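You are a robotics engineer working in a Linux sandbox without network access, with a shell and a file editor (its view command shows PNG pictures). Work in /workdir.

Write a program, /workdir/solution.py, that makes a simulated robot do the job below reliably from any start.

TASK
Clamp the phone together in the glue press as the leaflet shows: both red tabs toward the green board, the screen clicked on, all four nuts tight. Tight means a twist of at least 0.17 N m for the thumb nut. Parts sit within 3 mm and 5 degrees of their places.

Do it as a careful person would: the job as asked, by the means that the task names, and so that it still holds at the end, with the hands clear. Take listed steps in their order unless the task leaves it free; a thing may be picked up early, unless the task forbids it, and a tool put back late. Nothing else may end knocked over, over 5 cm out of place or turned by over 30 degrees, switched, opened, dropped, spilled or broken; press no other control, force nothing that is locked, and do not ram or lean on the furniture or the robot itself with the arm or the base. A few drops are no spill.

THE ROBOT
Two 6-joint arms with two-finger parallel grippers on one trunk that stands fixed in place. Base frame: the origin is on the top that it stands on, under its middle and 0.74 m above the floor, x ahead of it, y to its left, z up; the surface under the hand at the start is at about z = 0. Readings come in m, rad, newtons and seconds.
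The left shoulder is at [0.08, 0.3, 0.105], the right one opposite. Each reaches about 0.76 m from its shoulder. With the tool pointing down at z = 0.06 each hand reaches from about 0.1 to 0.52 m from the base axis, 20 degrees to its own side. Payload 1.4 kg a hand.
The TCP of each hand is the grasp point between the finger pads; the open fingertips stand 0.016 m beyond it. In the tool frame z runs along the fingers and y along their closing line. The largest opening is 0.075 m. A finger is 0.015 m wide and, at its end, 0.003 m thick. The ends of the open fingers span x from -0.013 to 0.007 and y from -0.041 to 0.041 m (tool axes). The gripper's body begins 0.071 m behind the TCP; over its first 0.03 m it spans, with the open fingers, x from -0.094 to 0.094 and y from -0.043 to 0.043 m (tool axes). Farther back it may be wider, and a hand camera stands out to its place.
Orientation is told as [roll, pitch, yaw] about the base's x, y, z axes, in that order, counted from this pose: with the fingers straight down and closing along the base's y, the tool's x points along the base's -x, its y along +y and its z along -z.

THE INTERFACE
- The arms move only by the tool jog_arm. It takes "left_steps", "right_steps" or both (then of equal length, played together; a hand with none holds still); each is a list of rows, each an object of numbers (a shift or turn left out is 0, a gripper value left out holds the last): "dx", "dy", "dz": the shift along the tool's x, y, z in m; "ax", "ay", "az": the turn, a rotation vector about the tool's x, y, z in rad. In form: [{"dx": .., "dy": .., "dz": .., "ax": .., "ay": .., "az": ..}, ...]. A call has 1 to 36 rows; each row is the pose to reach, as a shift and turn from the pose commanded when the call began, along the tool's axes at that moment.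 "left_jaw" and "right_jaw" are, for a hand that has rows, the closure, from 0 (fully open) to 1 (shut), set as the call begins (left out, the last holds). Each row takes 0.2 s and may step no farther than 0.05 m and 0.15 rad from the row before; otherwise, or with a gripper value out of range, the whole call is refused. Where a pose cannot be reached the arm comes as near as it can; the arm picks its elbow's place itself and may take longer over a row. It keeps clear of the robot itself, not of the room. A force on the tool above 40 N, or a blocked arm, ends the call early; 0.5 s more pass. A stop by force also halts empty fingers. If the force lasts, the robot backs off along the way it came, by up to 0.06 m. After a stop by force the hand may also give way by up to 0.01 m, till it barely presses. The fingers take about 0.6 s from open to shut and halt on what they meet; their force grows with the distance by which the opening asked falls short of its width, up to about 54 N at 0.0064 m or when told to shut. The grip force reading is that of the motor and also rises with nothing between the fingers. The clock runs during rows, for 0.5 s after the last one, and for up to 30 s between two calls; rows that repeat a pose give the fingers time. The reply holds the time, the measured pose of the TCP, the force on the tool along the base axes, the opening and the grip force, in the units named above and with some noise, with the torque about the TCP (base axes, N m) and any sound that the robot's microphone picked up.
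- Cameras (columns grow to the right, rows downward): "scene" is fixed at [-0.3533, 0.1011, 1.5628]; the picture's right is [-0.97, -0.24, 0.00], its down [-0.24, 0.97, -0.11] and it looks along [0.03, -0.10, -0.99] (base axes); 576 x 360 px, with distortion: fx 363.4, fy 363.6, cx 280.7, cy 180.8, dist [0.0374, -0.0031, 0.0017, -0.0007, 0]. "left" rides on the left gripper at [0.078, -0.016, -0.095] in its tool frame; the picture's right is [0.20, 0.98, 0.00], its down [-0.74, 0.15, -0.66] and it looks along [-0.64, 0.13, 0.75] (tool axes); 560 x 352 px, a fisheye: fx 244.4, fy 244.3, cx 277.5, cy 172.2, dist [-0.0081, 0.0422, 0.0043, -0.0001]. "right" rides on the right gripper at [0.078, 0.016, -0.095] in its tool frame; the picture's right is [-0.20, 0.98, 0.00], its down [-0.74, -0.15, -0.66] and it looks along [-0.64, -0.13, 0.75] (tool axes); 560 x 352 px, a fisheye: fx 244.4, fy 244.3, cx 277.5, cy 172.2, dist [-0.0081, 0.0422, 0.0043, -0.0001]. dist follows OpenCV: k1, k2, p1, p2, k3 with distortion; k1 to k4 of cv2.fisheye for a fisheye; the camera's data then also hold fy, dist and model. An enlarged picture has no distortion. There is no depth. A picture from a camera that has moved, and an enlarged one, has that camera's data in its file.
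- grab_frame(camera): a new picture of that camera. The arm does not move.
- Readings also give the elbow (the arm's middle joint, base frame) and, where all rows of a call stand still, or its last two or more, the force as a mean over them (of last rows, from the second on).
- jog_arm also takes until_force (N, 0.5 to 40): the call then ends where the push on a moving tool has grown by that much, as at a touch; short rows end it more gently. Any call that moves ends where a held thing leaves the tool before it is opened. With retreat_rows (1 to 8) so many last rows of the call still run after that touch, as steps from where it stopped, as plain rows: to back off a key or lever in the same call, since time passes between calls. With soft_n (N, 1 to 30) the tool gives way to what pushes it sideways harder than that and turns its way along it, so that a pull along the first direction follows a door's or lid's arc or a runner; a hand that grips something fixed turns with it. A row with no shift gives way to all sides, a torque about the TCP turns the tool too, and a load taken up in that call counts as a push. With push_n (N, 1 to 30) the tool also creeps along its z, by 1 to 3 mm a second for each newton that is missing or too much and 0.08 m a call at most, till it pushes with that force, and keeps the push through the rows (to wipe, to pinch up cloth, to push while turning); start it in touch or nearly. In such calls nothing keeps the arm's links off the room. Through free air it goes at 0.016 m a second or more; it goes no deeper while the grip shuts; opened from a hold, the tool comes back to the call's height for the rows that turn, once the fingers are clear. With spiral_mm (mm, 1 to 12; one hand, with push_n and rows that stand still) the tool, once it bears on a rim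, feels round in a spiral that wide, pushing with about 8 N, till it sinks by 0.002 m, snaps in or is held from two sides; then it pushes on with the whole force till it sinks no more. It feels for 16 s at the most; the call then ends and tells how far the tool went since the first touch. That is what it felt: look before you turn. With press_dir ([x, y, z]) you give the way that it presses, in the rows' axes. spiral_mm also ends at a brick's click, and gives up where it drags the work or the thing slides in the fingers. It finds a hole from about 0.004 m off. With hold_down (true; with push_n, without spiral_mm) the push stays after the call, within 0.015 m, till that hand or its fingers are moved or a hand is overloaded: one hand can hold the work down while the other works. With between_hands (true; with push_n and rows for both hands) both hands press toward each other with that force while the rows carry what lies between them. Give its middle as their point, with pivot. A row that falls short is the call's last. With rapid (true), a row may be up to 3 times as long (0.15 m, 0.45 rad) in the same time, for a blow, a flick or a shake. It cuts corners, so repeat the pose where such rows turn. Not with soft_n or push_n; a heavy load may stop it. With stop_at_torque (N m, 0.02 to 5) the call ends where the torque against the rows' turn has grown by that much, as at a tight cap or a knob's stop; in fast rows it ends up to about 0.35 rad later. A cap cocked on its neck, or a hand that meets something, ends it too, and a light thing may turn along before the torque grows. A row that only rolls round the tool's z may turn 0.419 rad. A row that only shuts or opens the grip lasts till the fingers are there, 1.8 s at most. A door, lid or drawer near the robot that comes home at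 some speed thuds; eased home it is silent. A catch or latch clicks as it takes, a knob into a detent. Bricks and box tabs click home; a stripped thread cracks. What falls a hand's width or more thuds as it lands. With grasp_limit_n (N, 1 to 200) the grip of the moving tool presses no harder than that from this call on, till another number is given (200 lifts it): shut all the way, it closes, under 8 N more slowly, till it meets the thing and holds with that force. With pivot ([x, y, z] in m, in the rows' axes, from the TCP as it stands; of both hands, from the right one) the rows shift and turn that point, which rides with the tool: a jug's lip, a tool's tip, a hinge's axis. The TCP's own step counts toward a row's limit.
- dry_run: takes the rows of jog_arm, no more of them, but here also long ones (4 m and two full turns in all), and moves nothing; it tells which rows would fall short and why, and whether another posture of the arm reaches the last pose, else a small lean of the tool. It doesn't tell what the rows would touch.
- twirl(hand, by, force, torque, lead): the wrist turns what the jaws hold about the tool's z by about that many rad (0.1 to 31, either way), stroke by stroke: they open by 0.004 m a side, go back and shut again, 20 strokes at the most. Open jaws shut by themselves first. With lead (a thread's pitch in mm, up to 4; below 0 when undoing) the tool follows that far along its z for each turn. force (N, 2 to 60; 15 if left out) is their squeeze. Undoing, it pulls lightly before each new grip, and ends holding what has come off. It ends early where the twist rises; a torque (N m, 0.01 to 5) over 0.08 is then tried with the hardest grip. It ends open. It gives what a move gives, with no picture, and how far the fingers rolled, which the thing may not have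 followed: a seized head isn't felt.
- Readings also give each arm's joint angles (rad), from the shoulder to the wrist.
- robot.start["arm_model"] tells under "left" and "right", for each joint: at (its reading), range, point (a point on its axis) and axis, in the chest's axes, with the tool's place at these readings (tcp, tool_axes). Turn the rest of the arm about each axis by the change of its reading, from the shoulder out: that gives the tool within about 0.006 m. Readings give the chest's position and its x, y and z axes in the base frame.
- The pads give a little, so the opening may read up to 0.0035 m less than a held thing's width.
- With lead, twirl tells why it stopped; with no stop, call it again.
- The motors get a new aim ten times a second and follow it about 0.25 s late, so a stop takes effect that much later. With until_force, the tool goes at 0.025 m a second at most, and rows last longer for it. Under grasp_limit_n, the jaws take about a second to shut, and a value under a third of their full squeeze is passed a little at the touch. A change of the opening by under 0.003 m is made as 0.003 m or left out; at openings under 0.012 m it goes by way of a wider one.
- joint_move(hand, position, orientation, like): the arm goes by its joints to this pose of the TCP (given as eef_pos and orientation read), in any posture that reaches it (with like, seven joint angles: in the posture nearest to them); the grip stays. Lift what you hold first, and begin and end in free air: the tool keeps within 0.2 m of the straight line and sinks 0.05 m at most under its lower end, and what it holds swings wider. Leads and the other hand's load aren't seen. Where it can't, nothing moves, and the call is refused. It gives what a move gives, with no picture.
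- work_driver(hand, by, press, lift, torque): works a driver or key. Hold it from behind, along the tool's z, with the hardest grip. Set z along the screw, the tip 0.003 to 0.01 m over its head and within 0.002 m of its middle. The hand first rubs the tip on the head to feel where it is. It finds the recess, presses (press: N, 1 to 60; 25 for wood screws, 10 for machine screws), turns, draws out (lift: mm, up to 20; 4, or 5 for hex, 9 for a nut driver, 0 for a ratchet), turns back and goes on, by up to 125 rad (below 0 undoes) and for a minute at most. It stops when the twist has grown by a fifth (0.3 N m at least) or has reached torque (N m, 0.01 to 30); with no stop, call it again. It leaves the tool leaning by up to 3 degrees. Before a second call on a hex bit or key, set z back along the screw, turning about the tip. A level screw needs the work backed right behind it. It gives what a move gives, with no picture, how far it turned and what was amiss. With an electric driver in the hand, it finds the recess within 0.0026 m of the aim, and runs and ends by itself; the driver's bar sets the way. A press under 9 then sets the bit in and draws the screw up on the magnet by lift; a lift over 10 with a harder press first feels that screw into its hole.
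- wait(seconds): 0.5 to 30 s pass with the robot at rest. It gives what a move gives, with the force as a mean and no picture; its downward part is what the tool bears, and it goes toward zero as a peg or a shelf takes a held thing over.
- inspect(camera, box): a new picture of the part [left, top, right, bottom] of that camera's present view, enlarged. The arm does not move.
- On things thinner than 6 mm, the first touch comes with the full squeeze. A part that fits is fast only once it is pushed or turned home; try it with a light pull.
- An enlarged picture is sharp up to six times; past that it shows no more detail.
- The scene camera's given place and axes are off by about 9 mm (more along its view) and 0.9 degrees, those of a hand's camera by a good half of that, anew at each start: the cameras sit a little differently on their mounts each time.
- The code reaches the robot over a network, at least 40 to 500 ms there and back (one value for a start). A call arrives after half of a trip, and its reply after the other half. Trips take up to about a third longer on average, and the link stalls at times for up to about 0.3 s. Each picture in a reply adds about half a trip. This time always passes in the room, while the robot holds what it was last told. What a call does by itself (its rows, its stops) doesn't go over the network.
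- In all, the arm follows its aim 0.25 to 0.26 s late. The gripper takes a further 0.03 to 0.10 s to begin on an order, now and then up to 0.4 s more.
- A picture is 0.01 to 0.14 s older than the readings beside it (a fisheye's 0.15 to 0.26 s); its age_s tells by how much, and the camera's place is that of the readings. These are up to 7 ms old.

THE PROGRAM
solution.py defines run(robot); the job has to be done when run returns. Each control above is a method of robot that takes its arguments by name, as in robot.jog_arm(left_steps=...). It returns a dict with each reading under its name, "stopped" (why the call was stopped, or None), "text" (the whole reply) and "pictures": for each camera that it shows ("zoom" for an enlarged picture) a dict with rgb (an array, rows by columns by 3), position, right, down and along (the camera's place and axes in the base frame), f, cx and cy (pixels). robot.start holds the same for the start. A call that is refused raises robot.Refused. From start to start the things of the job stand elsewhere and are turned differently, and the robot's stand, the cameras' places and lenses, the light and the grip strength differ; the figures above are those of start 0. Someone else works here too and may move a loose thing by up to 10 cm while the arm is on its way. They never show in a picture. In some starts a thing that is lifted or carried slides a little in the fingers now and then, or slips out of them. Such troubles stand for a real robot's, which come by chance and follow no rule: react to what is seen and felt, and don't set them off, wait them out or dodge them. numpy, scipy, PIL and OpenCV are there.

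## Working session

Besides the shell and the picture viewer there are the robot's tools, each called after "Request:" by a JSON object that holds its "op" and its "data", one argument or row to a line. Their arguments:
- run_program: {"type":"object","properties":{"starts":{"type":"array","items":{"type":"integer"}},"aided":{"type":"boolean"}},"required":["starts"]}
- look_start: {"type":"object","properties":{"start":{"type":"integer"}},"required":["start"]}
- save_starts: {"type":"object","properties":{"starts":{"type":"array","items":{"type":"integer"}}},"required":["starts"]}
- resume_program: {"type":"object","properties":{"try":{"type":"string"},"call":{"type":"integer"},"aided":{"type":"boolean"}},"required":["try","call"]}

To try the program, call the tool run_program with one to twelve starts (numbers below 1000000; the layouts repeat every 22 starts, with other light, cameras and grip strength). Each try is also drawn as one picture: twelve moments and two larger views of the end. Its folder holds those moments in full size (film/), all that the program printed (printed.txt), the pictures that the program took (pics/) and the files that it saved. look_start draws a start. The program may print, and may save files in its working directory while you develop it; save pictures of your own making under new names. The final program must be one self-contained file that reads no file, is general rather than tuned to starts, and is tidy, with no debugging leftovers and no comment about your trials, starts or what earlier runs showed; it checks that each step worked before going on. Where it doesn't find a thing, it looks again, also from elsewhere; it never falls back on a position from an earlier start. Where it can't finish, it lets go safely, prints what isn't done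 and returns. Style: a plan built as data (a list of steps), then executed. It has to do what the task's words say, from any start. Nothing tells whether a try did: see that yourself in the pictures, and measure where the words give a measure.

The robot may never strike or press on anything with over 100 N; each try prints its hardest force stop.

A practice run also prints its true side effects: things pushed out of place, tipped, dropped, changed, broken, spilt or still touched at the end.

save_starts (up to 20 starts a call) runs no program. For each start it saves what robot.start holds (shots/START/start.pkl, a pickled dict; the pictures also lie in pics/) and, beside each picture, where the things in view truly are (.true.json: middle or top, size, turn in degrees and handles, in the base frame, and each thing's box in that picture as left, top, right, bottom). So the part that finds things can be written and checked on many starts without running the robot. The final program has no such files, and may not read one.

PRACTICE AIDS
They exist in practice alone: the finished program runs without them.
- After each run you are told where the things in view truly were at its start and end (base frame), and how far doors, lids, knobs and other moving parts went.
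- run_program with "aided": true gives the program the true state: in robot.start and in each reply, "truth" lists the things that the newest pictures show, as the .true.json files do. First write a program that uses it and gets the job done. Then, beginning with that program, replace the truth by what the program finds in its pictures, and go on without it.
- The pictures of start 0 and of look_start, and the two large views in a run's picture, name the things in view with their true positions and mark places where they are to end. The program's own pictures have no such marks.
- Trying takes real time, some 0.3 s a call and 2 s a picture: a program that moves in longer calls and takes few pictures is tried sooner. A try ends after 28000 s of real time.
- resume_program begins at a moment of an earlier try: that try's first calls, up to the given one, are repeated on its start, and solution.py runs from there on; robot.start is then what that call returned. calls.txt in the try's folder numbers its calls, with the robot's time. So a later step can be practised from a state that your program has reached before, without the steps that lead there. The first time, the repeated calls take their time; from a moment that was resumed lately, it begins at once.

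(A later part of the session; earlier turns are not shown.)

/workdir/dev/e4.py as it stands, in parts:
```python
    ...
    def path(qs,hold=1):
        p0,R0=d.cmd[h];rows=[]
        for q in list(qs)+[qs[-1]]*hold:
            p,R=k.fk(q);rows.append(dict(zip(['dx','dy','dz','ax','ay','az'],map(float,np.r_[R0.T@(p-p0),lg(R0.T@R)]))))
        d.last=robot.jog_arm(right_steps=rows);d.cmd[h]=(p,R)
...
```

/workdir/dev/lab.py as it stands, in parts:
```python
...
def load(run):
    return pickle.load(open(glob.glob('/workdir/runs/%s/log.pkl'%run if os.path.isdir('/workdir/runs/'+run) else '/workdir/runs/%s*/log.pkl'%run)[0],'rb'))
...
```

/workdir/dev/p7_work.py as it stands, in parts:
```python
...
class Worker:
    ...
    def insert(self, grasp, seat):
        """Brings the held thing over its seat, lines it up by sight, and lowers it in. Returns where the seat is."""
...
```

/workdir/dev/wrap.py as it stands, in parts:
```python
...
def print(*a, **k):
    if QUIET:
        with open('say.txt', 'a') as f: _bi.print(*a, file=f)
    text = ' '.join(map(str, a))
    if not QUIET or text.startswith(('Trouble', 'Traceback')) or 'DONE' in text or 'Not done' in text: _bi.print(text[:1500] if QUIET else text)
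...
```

```bash
cd /workdir; cat dev/p5_bench.py
```

```text
# ---------------------------------------------------------------- the bench: what lies where

CRUISE, CELL = 0.082, 0.003
TRUNK = Model([prism(circle(84, -30, sides=12), 0, 600, "black"), prism(circle(110, -30, sides=12), 0, 30, "black"),
               *(prism(circle(90, 60, y, sides=12), 0, 130, "black") for y in (300, -300)),
               *(prism(rectangle(72, 200, 60, y), 0, 20, "black") for y in (300, -300))], 8.0)
MAST = np.array([[-0.03, 0, 0], [-0.03, 0, 0.6]])
# Balls around the gripper's body, its camera and its fingers, that the robot keeps off itself.
HAND_BALLS = np.array([[-44, -30, -80, 60], [-44, 30, -80, 60], [78, 0, -95, 26], [0, -25, 0, 30], [0, 25, 0, 30]]) * MM
BALL_RADII = np.r_[[0.075] * 3, HAND_BALLS[:, 3]]
WALL = Model([prism(rectangle(3000, 200, y=200), 0, 900, "grey", "none")])


class Thing:
    """A part and its pose, with the merit of the picture that gave it. Once in its place, it is done."""

    def __init__(self, kind, pose, merit=0.0):
        self.kind, self.pose, self.merit, self.done = kind, pose, merit, False
        self.trusted = False

    def clearance(self, model, pose):
        return clearance(model, pose, self.kind.model, self.pose)

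    def covers(self, point, margin):
        """Whether the point lies over or under its patch of colour."""
        point, patch = carry(inverse(self.pose), point)[:2], self.kind.patch[:, :2]
        return np.all((point > patch.min(0) - margin) & (point < patch.max(0) + margin))

    def lies_under(self, others):
        """Whether one of the others that are done hides its patch of colour."""
        above = [(other.kind.model, other.pose) for other in others if other.done and other.kind is not self.kind]
        return np.isfinite(first_hits(frame(carry(self.pose, self.kind.spot)), np.zeros((1, 2)), above)[0][0])

    def rivals(self, other):
        """Whether the two claim the same patch of colour, or the same room."""
        for first, second in ((self, other), (other, self)):
            if first.kind.colours[0] == second.kind.colours[0] and first.covers(carry(second.pose, second.kind.spot), 0.006):
                return True
        return self.kind is other.kind and self.clearance(other.kind.model, other.pose) < -3 * MM


class Bench:
    """Both arms, and what is known about the things on the table."""

    def __init__(self, robot):
        self.robot, self.sounds = robot, []
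        self.arms = [Arm(robot, hand, self.sounds) for hand in HANDS]
        self.press, self.leaflet, self.ready = None, None, False
        self.things, self.missing, self.prints = [], [], {}
        self.cells = table_grid(CELL)
        self.bare, self.watched = np.zeros(len(self.cells), bool), np.zeros(len(self.cells), bool)

    def scene(self, *left_out):
        """All that is known to be on the table or in a hand, as (model, pose) pairs."""
        for arm in self.arms:
            if arm.load:
                arm.load.pose = arm.tool() @ arm.grip
        return [(thing.kind.model, thing.pose) for thing in (self.press, self.leaflet, *self.things)
                if thing not in left_out]

    def loose(self, kind=None):
        held = [arm.load for arm in self.arms]
        return [thing for thing in self.things if not thing.done and thing not in held and kind in (None, thing.kind)]

    # Getting about

    def room(self, arm, joints):
        return min(self.outer_room(arm, joints), self.inner_room(arm, joints))

    def outer_room(self, arm, joints):
        """How far the hand and its load keep from the tall things."""
        other = self.other(arm)
        tall = [(TRUNK, np.eye(4)), (LEAFLET.model, self.leaflet.pose), (WALL, self.leaflet.pose),
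                (hand_model(round(WIDEST / MM)), other.tool(other.idle()))]
        return min(clearance(*part, *thing) for part in arm.body(joints) for thing in tall)

    def inner_room(self, arm, joints):
        """About how far the arm is from where the robot would halt it, to keep it off itself."""
        other = self.other(arm)
        (points, balls), (other_points, other_balls) = bones(arm, joints), bones(other, other.idle())
        gaps = [off_line(balls, *MAST) - 0.043, (norm(balls[:, None] - other_balls) - BALL_RADII).min(1) + 0.025]
        for foot, shoulder, elbow in (points[:3], other_points[:3]):
            gaps += [off_line(balls, foot * [1, 1, 0], foot) - 0.058, off_line(balls, shoulder, elbow) - 0.05]
        return min(np.min(gaps - BALL_RADII), off_line(np.linspace(points[2], points[3], 8), *MAST).min() - 0.075)

    def other(self, arm):
        return self.arms[arm is self.arms[0]]

    def aloft(self, arm, joints, height=CRUISE):
        """The joint angles that lift the hand straight up until all of it is at that height."""
        for _ in range(3):
            lack = height - min(carry(pose, model.corners)[:, 2].min() for model, pose in arm.body(joints))
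            if lack < MM:
                break
            joints = arm.nearest(raised(arm.tool(joints), lack), joints)
        return joints

    def route(self, arm, goal):
        """Joint angles that lead up, across and down to the goal, clear of the tall things."""
        first, last = self.aloft(arm, arm.joints), self.aloft(arm, goal)
        wanted = min(0.02, self.room(arm, first) - 2 * MM, self.room(arm, last) - 2 * MM)

        def moved(joints, radius):
            tool = arm.tool(joints)
            outward = np.r_[tool[:2, 3] - arm.points[0, :2], 0]
            return arm.nearest(frame(unit(outward) * radius - outward) @ tool, joints)

        best = None
        for vias in ([], *([moved(first, radius), moved(last, radius)] for radius in (0.32, 0.24, 0.19))):
            corners = [first, *vias, last]
            across = [self.aloft(arm, joints) for a, b in zip(corners, corners[1:]) for joints in between(arm, a, b)]
            room = min(self.room(arm, joints) for joints in across)
            if best is None or room > best[0]:
                best = room, across
            if room >= wanted:
                break
        if norm(gap(arm.tool(goal), arm.tool()) * [1, 1, 0, 0.05, 0.05, 0.05]) < 0.008:
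            return between(arm, arm.joints, goal, 0.02)
        return straight(arm, arm.joints, first) + best[1] + straight(arm, last, goal)

    def travel(self, arm, goal, **options):
        """Takes the hand to these joint angles, with the other arm out of the way."""
        self.park(self.other(arm))
        self.drive(arm, goal, **options)

    def drive(self, arm, goal, **options):
        arm.parked = False
        if options and self.aloft(arm, arm.joints) is not arm.joints:
            self.drive(arm, self.aloft(arm, arm.joints, CRUISE + 4 * MM))
        for tolerance in (0.012, 0.018):
            if not arm.trace([arm.joints] + self.route(arm, goal), **options):
                arm.rise(0.02)
                break
            if norm(gap(arm.tool(goal), arm.tool()) * LEVER) < tolerance:
                return
            arm.relax()
        raise Trouble(f"the {arm.hand} arm did not get through")

    def allows(self, arm, tool):
        """Whether the robot would let the arm come to this pose of the tool, and to those right around it."""
        goal = arm.nearest(tool)
        if self.inner_room(arm, goal) > 0.025:
            return True
        self.park(self.other(arm))
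        path = self.route(arm, goal)
        around = [arm.nearest(flat(1.5 * MM * x, 1.5 * MM * y) @ tool, goal) for x, y in SIGNS]
        return arm.would_follow(path[::-(len(path) // 30 + 1)][::-1] + around)

    def find_berths(self):
        """Finds how far each arm, drawn in, has room to swing outward."""
        for arm in self.arms:
            poses = [arm.rest(swing) for swing in np.linspace(-0.4, 1, 8)]
            free = list(itertools.takewhile(lambda joints: self.room(arm, joints) > 0.025, poses))
            arm.berth = (free or poses[:1])[-1]

    def park(self, arm):
        if not arm.parked:
            self.drive(arm, arm.berth, **arm.jaw(WIDEST))
            arm.parked = True

    def viewpoints(self, arm, point, distances=(0.24,), margin=0.03):
        """Joint angles from which the hand's camera sees the point, clear of the fingers."""
        camera = inverse(arm.fingers)
        sight = camera[:3, :3] @ [0, -np.sin(0.3), np.cos(0.3)]
        for distance, turn, lean, roll in itertools.product(distances, (0, 0.7, -0.7, 1.4, -1.4), (0.1, 0.35, 0.6),
                                                            (0, 0.3, -0.3)):
            axes = (rotation((0, 0, arm.azimuth(point))) @ rotation((roll, -lean, 0)) @ rotation((0, 0, turn)) @ DOWN)
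            pose = frame(point - axes @ (camera[:3, 3] + distance * sight), axes)
            joints = arm.solve(pose) if (axes @ sight)[2] < -0.6 else None
            if joints is not None and self.aloft(arm, joints) is joints and self.room(arm, joints) > margin:
                yield joints

    # Getting to know the press and the arms

    def survey(self):
        """Finds the press, learns both arms' errors from it, and notes the parts that showed meanwhile."""
        if self.press is None:
            self.find_press()
        for arm in sorted(self.arms, key=lambda arm: arm.side * self.press.pose[1, 3]):
            if not arm.first_views:
                self.find_berths()
                self.calibrate(arm)
        self.anchor()
        self.notice(*self.first_views())
        self.find_berths()
        for arm in self.arms:
            arm.first_views = []
        self.ready = True

    def find_press(self):
        """Finds the press in the scene camera. Till the leaflet is measured, the hands shun the space behind it."""
        picture = self.robot.start["pictures"]["scene"]
        camera, balance = camera_pose(picture), colour_balance(picture)
        whole = View(picture, camera, balance)
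        fits = detect(whole, PRESS, (), 0)
        for y in (0.0, 0.2, -0.2):
            if not fits:
                pixels = whole.project(np.array([[x, y + side, 0] for x in (0.05, 0.5) for side in (0.2, -0.2)]))
                box = np.clip(np.r_[pixels.min(0), pixels.max(0)], 0, np.tile(whole.size, 2))
                picture = self.robot.inspect(camera="scene", box=[int(edge) for edge in box])["pictures"]["zoom"]
                fits = detect(View(picture, camera, balance), PRESS, (), 0)
        if not fits:
            raise Trouble("the press is not to be seen")
        pose, yaw = fits[0].pose, yaw_of(fits[0].pose)
        self.press = Thing(PRESS, flat(*pose[:2, 3], 0, yaw if np.sin(yaw) < 0 else yaw + np.pi))
        self.leaflet = Thing(LEAFLET, self.press.pose @ flat(y=0.34))

    def sight_press(self, arm, views):
        """Fits the press in a hand's pictures from one place, and learns from it. Returns its pose as they show it."""
        spread, scene = [2 * MM] * 3 + [0.012] * 3, self.scene(self.press)
        fit = max((fit_pose(views, PRESS.model, self.press.pose, spread, scene, (reach, reach // 2, 5, 3, 2))
                   for reach in (8, 22)), key=lambda fit: fit.weight)
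        say('  press', round(fit.support, 2), fit.count, mm(gap(fit.pose, self.press.pose)), 'f', round(views[0].f))
        if fit.support < 0.6 or fit.count < 60:
            return None
        relative = inverse(views[0].pose) @ fit.pose
        arm.learn(fit.pose, fit.information, self.press.pose)
        for view in views:
            view.pose = arm.camera()
        return arm.camera() @ relative

    def spot_press(self, view):
        """Fits the press in a picture from a hand whose place is only roughly known. None if it doesn't show."""
        fits = []
        for shift in sorted(itertools.product(0.025 * np.arange(-2, 3), repeat=2), key=norm):
            fits.append(fit_pose([view], PRESS.model, flat(*shift) @ self.press.pose, [0.02] * 3 + [0.06] * 3, (),
                                 (30, 20, 14, 9, 5, 3, 2)))
            if fits[-1].support > 0.8 and fits[-1].count > 200:
                break
        best = max(fits, key=lambda fit: fit.count * fit.support)
        return best if best.support > 0.72 and best.count > 200 else None

    def calibrate(self, arm):
        """Looks at the press from several sides, to learn the arm's errors and where its fingers are."""
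        views, visited = [], []
        for _ in range(10):
            choices = list(self.viewpoints(arm, self.press.pose[:3, 3], (0.22, 0.28), 0.04 if arm.sightings else 0.07))
            if not visited:
                goal = min(choices, key=lambda joints: norm(joints - arm.joints))
            else:
                goal = max(choices, key=lambda joints: norm((np.array(visited) - joints) * [1, 2, 2, 2, 2, 0.6]).min()
                           - 0.1 * np.abs(joints - arm.joints).max())
            self.travel(arm, goal)
            visited.append(goal)
            view = arm.look()
            views.append((arm.joints, view))
            fit = self.spot_press(view)
            if fit:
                say('  press', round(fit.support, 2), fit.count, mm(gap(fit.pose, self.press.pose)))
                arm.learn(fit.pose, fit.information, self.press.pose)
            if min(len(arm.sightings), len(views)) >= 7:
                break
        else:
            raise Trouble(f"the {arm.hand} camera does not find the press")
        arm.find_fingers([view for _, view in views])
        arm.first_views = views
        self.find_leaflet()
        say(arm.hand, 'errors', arm.errors.round(3), 'fingers', mm(gap(arm.true_mount @ arm.fingers, np.eye(4))), 'res', np.std([mm(gap(self.press.pose, arm.camera(q) @ r)) for q, r, w in arm.sightings], 0).round(2))

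    def first_views(self):
        """The pictures that the arms have learned from, placed by all that they have learned."""
        for arm in self.arms:
            arm.relearn(self.press.pose)
            for joints, view in arm.first_views:
                view.pose, view.riders = arm.camera(joints), [(hand_model(round(WIDEST / MM)), arm.fingers)]
        return [view for arm in self.arms for _, view in arm.first_views]

    def anchor(self):
        """Moves the press and the leaflet to where the two shoulders put them."""
        left, right = (carry(arm.base, arm.points[0])[:2] for arm in self.arms)
        seen = flat(*(left + right) / 2, 0, np.arctan2(*(left - right)[::-1]) - np.pi / 2)
        for thing in (self.press, self.leaflet):
            thing.pose = flat(self.arms[0].points[0, 0]) @ inverse(seen) @ thing.pose
        say('anchor', mm(gap(self.press.pose, np.eye(4))))

    def find_leaflet(self):
        views, spread = self.first_views(), [0.04, 0.04, 0.002, 0.003, 0.003, 0.06]
        fits = [fit_pose(views, LEAFLET.model, self.leaflet.pose @ flat(x, y), spread, (), (24, 14, 8, 4, 2))
                for x in (-0.08, -0.04, 0, 0.04, 0.08) for y in (-0.05, -0.025, 0, 0.025)]
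        best = max(fits, key=lambda fit: fit.count)
        say('leaflet', best.count, round(best.support, 2), mm(gap(inverse(self.press.pose) @ best.pose, np.eye(4))))
        if best.support > 0.45:
            self.leaflet.pose = best.pose

    # Finding the parts

    def notice(self, *views):
        """Brings the loose things, and the map of bare table, up to date with these whole pictures."""
        loose = self.loose()
        settled = [thing for thing in self.things if thing not in loose]
        buried = [thing for thing in settled if thing.lies_under(settled)]
        claims, sure = [], list(settled)
        for thing in loose:
            plain = [view for view in views if plainly_shows(view, thing.kind, thing.pose, self.scene(thing))]
            fits = filter(None, [refit(view, thing.kind, thing.pose, self.scene(thing), 4 * MM, 0.05) for view in plain])
            best = max(fits, key=lambda fit: fit.merit, default=None)
            if best and (best.merit > 0.5 * thing.merit or not alike(thing.kind, best.pose, thing.pose, 0.008, 0.15)):
                thing.pose, thing.merit = best.pose, best.merit
            if best or not plain:
                claims.append(thing)
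            if best and best.support > 0.85 and best.merit > 25:
                thing.trusted = True
                sure.append(thing)
        for view in views:
            for kind in STOCK:
                if sum(thing.kind is kind for thing in sure) < STOCK[kind]:
                    explained = functools.partial(self.explained, without(buried, sure), kind)
                    claims += [Thing(kind, fit.pose, fit.merit) for fit in detect(view, kind, self.scene(*loose), skip=explained)]
        self.things = settled
        for claim in sorted(claims, key=lambda thing: -thing.merit * (1.3 if thing in loose else 1)):
            if (sum(thing.kind is claim.kind for thing in self.things) < STOCK[claim.kind]
                    and (claim in loose or claim.merit > 8) and not any(map(claim.rivals, without(buried, self.things)))):
                self.things.append(claim)
        for thing in loose:
            if thing not in self.things:
                self.miss(thing)
        for thing in self.loose():
            if thing not in loose:
                self.missing = without([lost for lost in self.missing if lost.kind is thing.kind][:1], self.missing)
        for view in views:
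            self.map_table(view)
        say('things', *('\n     %-14s %s merit %.0f%s' % (t.kind.name, mm(gap(t.pose, np.eye(4))).round(), t.merit, '' if t in loose else ' NEW') for t in self.loose() if t not in loose), 'GONE', [t.kind.name for t in loose if t not in self.things])

    def sharpen(self, view, thing, fit):
        """Refines a close fit of the thing by its print, if that is known."""
        if fit and thing.kind in self.prints:
            self.prints[thing.kind].sharpen(view, fit, self.scene(thing))
        return fit

    def learn_print(self, view, thing, fit):
        """Learns the battery's print from a close fit of it, unless it is known about as well."""
        if thing.kind is BATTERY:
            new = Print(view, BATTERY.model, fit, self.scene(thing))
            old = self.prints.setdefault(BATTERY, new)
            if (new.sound, new.merit) > (old.sound, 1.5 * old.merit):
                self.prints[BATTERY] = new

    def knows_well(self, kind):
        return kind not in self.prints or self.prints[kind].sound

    def miss(self, thing):
        """Notes that a thing is no longer where it was."""
        self.things = without([thing], self.things)
        if thing.trusted:
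            self.missing.append(thing)
            self.watched[norm(self.cells - thing.pose[:3, 3]) < 0.2] = False

    def explained(self, sure, kind, point):
        """Whether the kind's colour at this point belongs to the leaflet's print or to one of the sure things."""
        x, y, _ = carry(inverse(self.leaflet.pose), point)
        return (y > LEAFLET.model.low[1] + 0.005 and (abs(x) < 0.25 or y > 0.05)
                or any(thing.kind.colours[0] == kind.colours[0] and thing.covers(point, 0.012) for thing in sure))

    def map_table(self, view):
        pixels = view.project(self.cells)
        index = np.flatnonzero(view.shows(pixels) & (unit(view.pose[:3, 3] - self.cells)[:, 2] > 0.6))
        for part in np.array_split(index, len(index) // 20000 + 1) if len(index) else ():
            bare = sample(view.shade("table"), pixels[None, part])[0] > 0.5
            self.bare[part[bare]] = self.watched[part[bare]] = True

    def search(self, origin, found, looks):
        """Looks over the table until found() is true: at the least watched places, and near the origin, first."""
        spots = [np.array([x, y, 0]) for x in (0.03, 0.17, 0.31, 0.45) for y in np.linspace(-0.45, 0.45, 7)]
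        spots = [origin * [1, 1, 0]] + [spot for spot in spots if TRUNK.distance(spot[None] + 0.01)[0] > 0.02]
        near = [norm(self.cells - spot) < 0.1 for spot in spots]
        for _ in range(looks):
            if found():
                return
            lack = np.array([1 - self.watched[cells].sum() / max(cells.sum(), 1) for cells in near])
            if lack.max() < 0.1:
                self.watched[:] = False
            best = np.argmax(lack - 0.8 * norm(spots - spots[0]) - (lack < 0.1))
            self.watched |= near[best]
            self.look_at(spots[best])

    def find(self, kind):
        """Looks for what has gone missing, and for a loose thing of this kind if none is known."""
        for thing in list(self.missing):
            self.search(thing.pose[:3, 3], lambda: thing not in self.missing, 4)
        self.missing = []
        self.search(self.press.pose[:3, 3], lambda: self.loose(kind), 14)
        if not self.loose(kind):
            raise Trouble(f"no {kind.name} is to be seen")

    def look_at(self, point):
        """Takes a whole picture of the table around the point, from as straight above as may be."""
        for arm in sorted(self.arms, key=lambda arm: norm(point - arm.points[0]) + 0.1 * arm.parked):
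            choices = list(self.viewpoints(arm, point))
            if choices:
                self.travel(arm, min(choices, key=lambda joints: norm(arm.camera(joints)[:2, 3] - point[:2])
                                     + 0.03 * norm(joints - arm.joints) + 0.04 * random.random()), **arm.jaw(WIDEST))
                return self.notice(arm.look())


def without(some, things):
    return [thing for thing in things if thing not in some]


def bones(arm, joints):
    """The places of the arm's joints, and the middles of the balls around its wrist and hand."""
    tool, points, _ = arm.skeleton(joints)
    return points, np.vstack([points[3:], carry(tool, HAND_BALLS[:, :3])])


def between(arm, start, end, stride=0.04):
    """Joint angles on the direct way from start to end, a row apart; without the start."""
    step = gap(arm.tool(end), arm.tool(start))
    turn = max(np.abs(end - start).max(), norm(step[3:]))
    count = int(max(norm(step[:3]) / stride, abs(end - start)[0] / 0.11, turn / 0.13)) + 1
    return [start + (end - start) * (k + 1) / count for k in range(count)]


def straight(arm, start, end):
    """Joint angles that keep the tool on the straight line from start to end; without the start."""
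    if start is end:
        return []
    origin, step, path = arm.tool(start), gap(arm.tool(end), arm.tool(start)), between(arm, start, end, 0.02)
    return [arm.nearest(nudged(origin, step * (k + 1) / len(path)), joints) for k, joints in enumerate(path)]
```

```bash
cd /workdir; cat tmp/t14.py; cat dev/lab.py; ls runs/024_start29 | head -30; rm -f runs/023_*/ck_* runs/022_*/ck_*; df -h . | tail -1
```

```text
import sys; sys.path.insert(0,'/workdir/dev'); from lab import *; import lab
log=load(sys.argv[1]); ims=[]
for n in map(int,sys.argv[2:]):
    r=lab._unpack(log[n][2]); p=list(r['pictures'].values())[0]; im=(255*(p['rgb'][:,:,::-1]/255)**.7).astype(np.uint8).copy(); cv2.putText(im,str(n),(5,20),0,.7,(0,255,255),2); ims.append(im)
tile(ims,2 if len(ims)<5 else 3,size=700 if len(ims)<5 else 520)
"""development helpers (not part of the solution)"""
import os,pickle,sys,time,glob,json
_D=os.path.dirname(os.path.abspath(__file__))
for _f in sorted(glob.glob(_D+'/p[0-9]*.py')): exec(compile(open(_f).read(),_f,'exec'))
np.set_printoptions(precision=4,suppress=True,linewidth=170)
def overlay(view,items,scene=(),k=1,reach=3,gain=1.3):
    im=np.clip(view.image[:,:,::-1]*gain,0,255).astype(np.uint8);im=cv2.resize(im,None,fx=k,fy=k,interpolation=cv2.INTER_CUBIC)
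    for m,T in items:
        idx,n,off,cl=match_edges(view,m,T,[s for s in scene if s[1] is not T],reach)
        for p,o,c in zip(view.project(carry(T,m.points[idx])),off,cl):
            col=(0,255,0) if abs(o)<1.3 and c>.25 else (255,0,255)
            cv2.circle(im,tuple(((p+.5)*k*16-8).astype(int).tolist()),14,col,-1,cv2.LINE_AA,4)
    return im
def tile(ims,cols,out='/workdir/tmp/a.png',size=None):
    if size: ims=[cv2.resize(a,(size,int(size*a.shape[0]/a.shape[1])),interpolation=cv2.INTER_AREA) for a in ims]
    W=max(a.shape[1] for a in ims);rows=[]
    for i in range(0,len(ims),cols):
        r=ims[i:i+cols];row=np.zeros((max(a.shape[0] for a in r),W*cols,3),np.uint8)
        for j,a in enumerate(r): row[:a.shape[0],j*W:j*W+a.shape[1]]=a
        rows.append(row)
    cv2.imwrite(out,np.vstack(rows))
def fit_params(build,par,free,obs,iters=4,verbose=True):
    """obs: list of [views,pose,spread,scene,expected(,variant)]; refines free entries of dict par"""
    from scipy.spatial import cKDTree
    for it in range(iters):
        cache={}
        def get(var):
            if var not in cache:
                m=build(par,*var);D=[];key=lambda a:np.c_[a.points,a.normals[0]*1e-3+a.normals[1]*1e-3,a.owner]
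                for k in free:
                    q=dict(par);q[k]+=.01;m2=build(q,*var)
                    d,j=cKDTree(key(m2)).query(key(m));dd=(m2.points[j]-m.points)/.01
                    dd-=m.tangents*np.sum(dd*m.tangents,1)[:,None];dd[norm(dd)>3e-3]=0;D.append(dd)
                cache[var]=m,np.array(D)
            return cache[var]
        H=np.eye(len(free))*1.;g=np.zeros(len(free));R=[]
        for o in obs:
            views,T,sp,scene,ex=o[:5];m,D=get(tuple(o[5:]));f=fit_pose(views,m,T,sp,scene,(6,4,3,2),ex);o[1]=T=f.pose
            A=[];b=[];w=[]
            for v in views:
                idx,n,off,cl=match_edges(v,m,T,scene,8 if it<iters-3 else 3);W=carry(T,m.points[idx]);L=carry(inverse(v.pose),W)
                pull=(np.c_[n,-np.sum(n*L[:,:2],1)/L[:,2]]*v.f/L[:,2:])@v.pose[:3,:3].T
                A.append(np.c_[pull,np.cross(W-T[:3,3],pull),np.einsum('kni,ni->nk',D[:,idx],pull@T[:3,:3])]);b.append(off);w.append(cl/(1+(off/(3 if it<iters-3 else .8))**2))
            A=np.vstack(A);b=np.concatenate(b);w=np.concatenate(w);N=A.T@(A*w[:,None]);r=A.T@(w*b);P=np.diag(1/np.square(sp));N[:6,:6]+=P;r[:6]+=P@gap(ex,T)
            S=N[6:,:6]@np.linalg.inv(N[:6,:6]);H+=N[6:,6:]-S@N[:6,6:];g+=r[6:]-S@r[:6];R.append(np.abs(b[w>.1]))
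        d=np.linalg.solve(H,g)
        for k,x in zip(free,d): par[k]+=x
        if verbose and it in(0,iters-1): print('med %.3f'%np.median(np.concatenate(R)),' '.join('%s=%.2f(%.2f)'%(k,par[k],s) for k,s in zip(free,np.sqrt(np.diag(np.linalg.inv(H))))))
    return par
def ortho(view,T,z,xr,yr,k=8,gamma=.6,grid=10,plane='xy'):
    xs=np.arange(xr[0],xr[1],1/k)+.5/k;ys=np.arange(yr[1],yr[0],-1/k)-.5/k;X,Y=np.meshgrid(xs,ys);Z=np.full(X.shape,z)
    P=np.stack({'xy':[X,Y,Z],'xz':[X,Z,Y],'yz':[Z,X,Y]}[plane],-1)*MM
    im=(255*(np.clip(sample(view.image,view.project(carry(T,P))),0,255)/255)**gamma)[:,:,::-1].astype(np.uint8).copy()
    for x in range(-200,200,grid):
        u=int((x-xr[0])*k);v=int((yr[1]-x)*k)
        cv2.line(im,(u,0),(u,8),(0,255,255));cv2.putText(im,str(x),(u-8,20),0,.35,(0,255,255));cv2.line(im,(0,v),(8,v),(0,255,255));cv2.putText(im,str(x),(9,v+4),0,.35,(0,255,255))
        for y in range(-200,200,grid): cv2.circle(im,(u,int((yr[1]-y)*k)),1,(0,255,255),-1)
    return im
exec(open(_D+'/wrap.py').read())
def load(run):
    return pickle.load(open(glob.glob('/workdir/runs/%s/log.pkl'%run if os.path.isdir('/workdir/runs/'+run) else '/workdir/runs/%s*/log.pkl'%run)[0],'rb'))
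def truth(s):
    seen={}
    for f in glob.glob('/workdir/shots/%d/pics/000_*.true.json'%s):
        for t in json.load(open(f))['things']:
            c=t.get('centre') or t.get('top') or t.get('middle')
            if c: seen[(t['name'],tuple(c))]=t
    return seen
NAMES={'end stop':STOP,'open phone body':BODY,'slim battery':BATTERY,'replacement screen':SCREEN,'press pad':PAD,'pressure plate':PLATE,'clamp bar':BAR,'thumb nut':NUT}
def true_poses(tr):
    out=[]
    for (name,c),t in tr.items():
        if name in NAMES:
            k=NAMES[name]; yaw=np.radians(t['yaw']+(90 if k in(STOP,BAR) else 0))
            T=flat(*c,yaw)@frame(-k.model.middle); out.append((k,T,t.get('tilt',0)))
    return out
def mkview(image,f,centre,fish,pose):
    v=View.__new__(View); v.image,v.f,v.centre,v.fisheye,v.pose=image,f,centre,fish,pose
    v.size=np.array(image.shape[1::-1]); v.hsv=cv2.cvtColor(image,cv2.COLOR_RGB2HSV); v.shades={}; return v
def replay(run,exp,upto=None):
    exec(open(_D+'/'+exp+'.py').read(),globals()); log=load(run); logged_run(None,job,old=log[:upto] if upto else log); return log
def record(run,upto=None):
    """replays a run with its own solution.py and records the close fits"""
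    d=glob.glob('/workdir/runs/%s*/'%run)[0]; g={'__name__':'x'}
    exec(compile(open(d+'solution.py').read(),'sol','exec'),g)
    rec=[]; orig=g['fit_closely']; vinit=g['View'].__init__
    def vi(s,picture,pose,balance=1.0,riders=()): vinit(s,picture,pose,balance,riders); s.n=len(g['ROBOT'].log)-1; s.balance=balance
    g['View'].__init__=vi
    def fp(views,model,start,spread,scene,far=4*MM):
        f=orig(views,model,start,spread,scene,far); v=views[0]
        nm=lambda m:next((k for k,x in g.items() if isinstance(x,g['Kind']) and x.model is m),None)
        arm=next(a for a in g['W'].bench.arms if not a.parked)
        rec.append(dict(n=v.n,kind=nm(model),who=[fr.name for fr in __import__('traceback').extract_stack() if fr.name in('take','sight_load','seated','sight_nut')][-1],start=start,pose=f.pose,spread=spread,far=far,support=f.support,count=f.count,weight=f.weight,
             cam=v.pose,balance=v.balance,opening=arm.opening,fingers=arm.fingers,scene=[(nm(m),T) for m,T in scene]))
        return f
    g['fit_closely']=fp; g['say']=lambda *a:None
    log=load(run); init=g['Logged'].__init__
    g['Logged'].__init__=lambda s,robot,old=None,upto_=None:init(s,None,log[:upto] if upto else log,None)
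    g['checkpoint']=lambda *a:None; g['run'](None)
    for r in rec: r['reply']=log[r['n']][2]
    pickle.dump(rec,open('/workdir/tmp/rec_%s.pkl'%run,'wb')); return g
def recs(run,kind=None):
    out={}
    for r in pickle.load(open('/workdir/tmp/rec_%s.pkl'%run,'rb')):
        if r['kind'] is None or kind and r['kind']!=kind or (r['n'],r['kind']) in out: continue
        r['v']=View(list(_unpack(r['reply'])['pictures'].values())[0],r['cam'],r['balance'],[(hand_model(round(r['opening']*1e3)),r['fingers'])]); r['run']=run
        r['K']=globals()[r['kind']]; r['sc']=[(globals()[k].model,T) for k,T in r['scene'] if k]; out[r['n'],r['kind']]=r
    return list(out.values())
def state(run,n):
    global ROBOT
    ROBOT=Logged(None,load(run),None)
    return load_state(glob.glob('/workdir/runs/%s*/'%run)[0]+'ck_%03d.pkl'%n)
def truth_at(log,n):
    tr=log[n][2].get('truth')
    th=tr['things'] if isinstance(tr,dict) and 'things' in tr else tr
    if isinstance(th,dict): th=[t for v in th.values() for t in (v['things'] if isinstance(v,dict) else v)]
    return th or []
def true_at(log,n,name,near=None):
    for k in range(n,max(0,n-8),-1):
        if isinstance(log[k][2],str): continue
        c=[t for t in truth_at(log,k) if name in t['name']]
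        if c: return c[0] if near is None else min(c,key=lambda t:norm(np.array(t['centre'])-near))
calls.txt
ck_078.pkl
ck_136.pkl
film
film.png
log.pkl
pics
printed.txt
say.txt
solution.py
/dev/vda        252G  7.2G   74G   9% /
```

```bash
cd /workdir; cat > tmp/t60.py <<'E'
import sys; sys.path.insert(0,'/workdir/dev'); from lab import *; import lab
log=load(sys.argv[1])
for n in range(int(sys.argv[2]),int(sys.argv[3])):
    r=log[n][2]
    if not isinstance(r,str) and log[n][0] in('grab_frame','inspect'): print(n,log[n][0][0],end='; ')
E
python tmp/t60.py 024_start29 0 80; python tmp/t14.py 024_start29 3 5 7 9 11 13 44 46 48; ls runs/024_start29/pics | head -5
```

```text
3 g
5 g
7 g
9 g
11 g
13 g
15 g
17 g
19 g
21 g
26 g
28 g
30 g
32 g
34 g
36 g
38 g
39 i
42 g
44 g
46 g
48 g
50 g
52 g
54 g
56 g
58 g
60 g
65 g
67 g
69 g
71 g
73 g
75 g
77 g
78 i
000_left.json
000_left.png
000_right.json
000_right.png
000_scene.json
```

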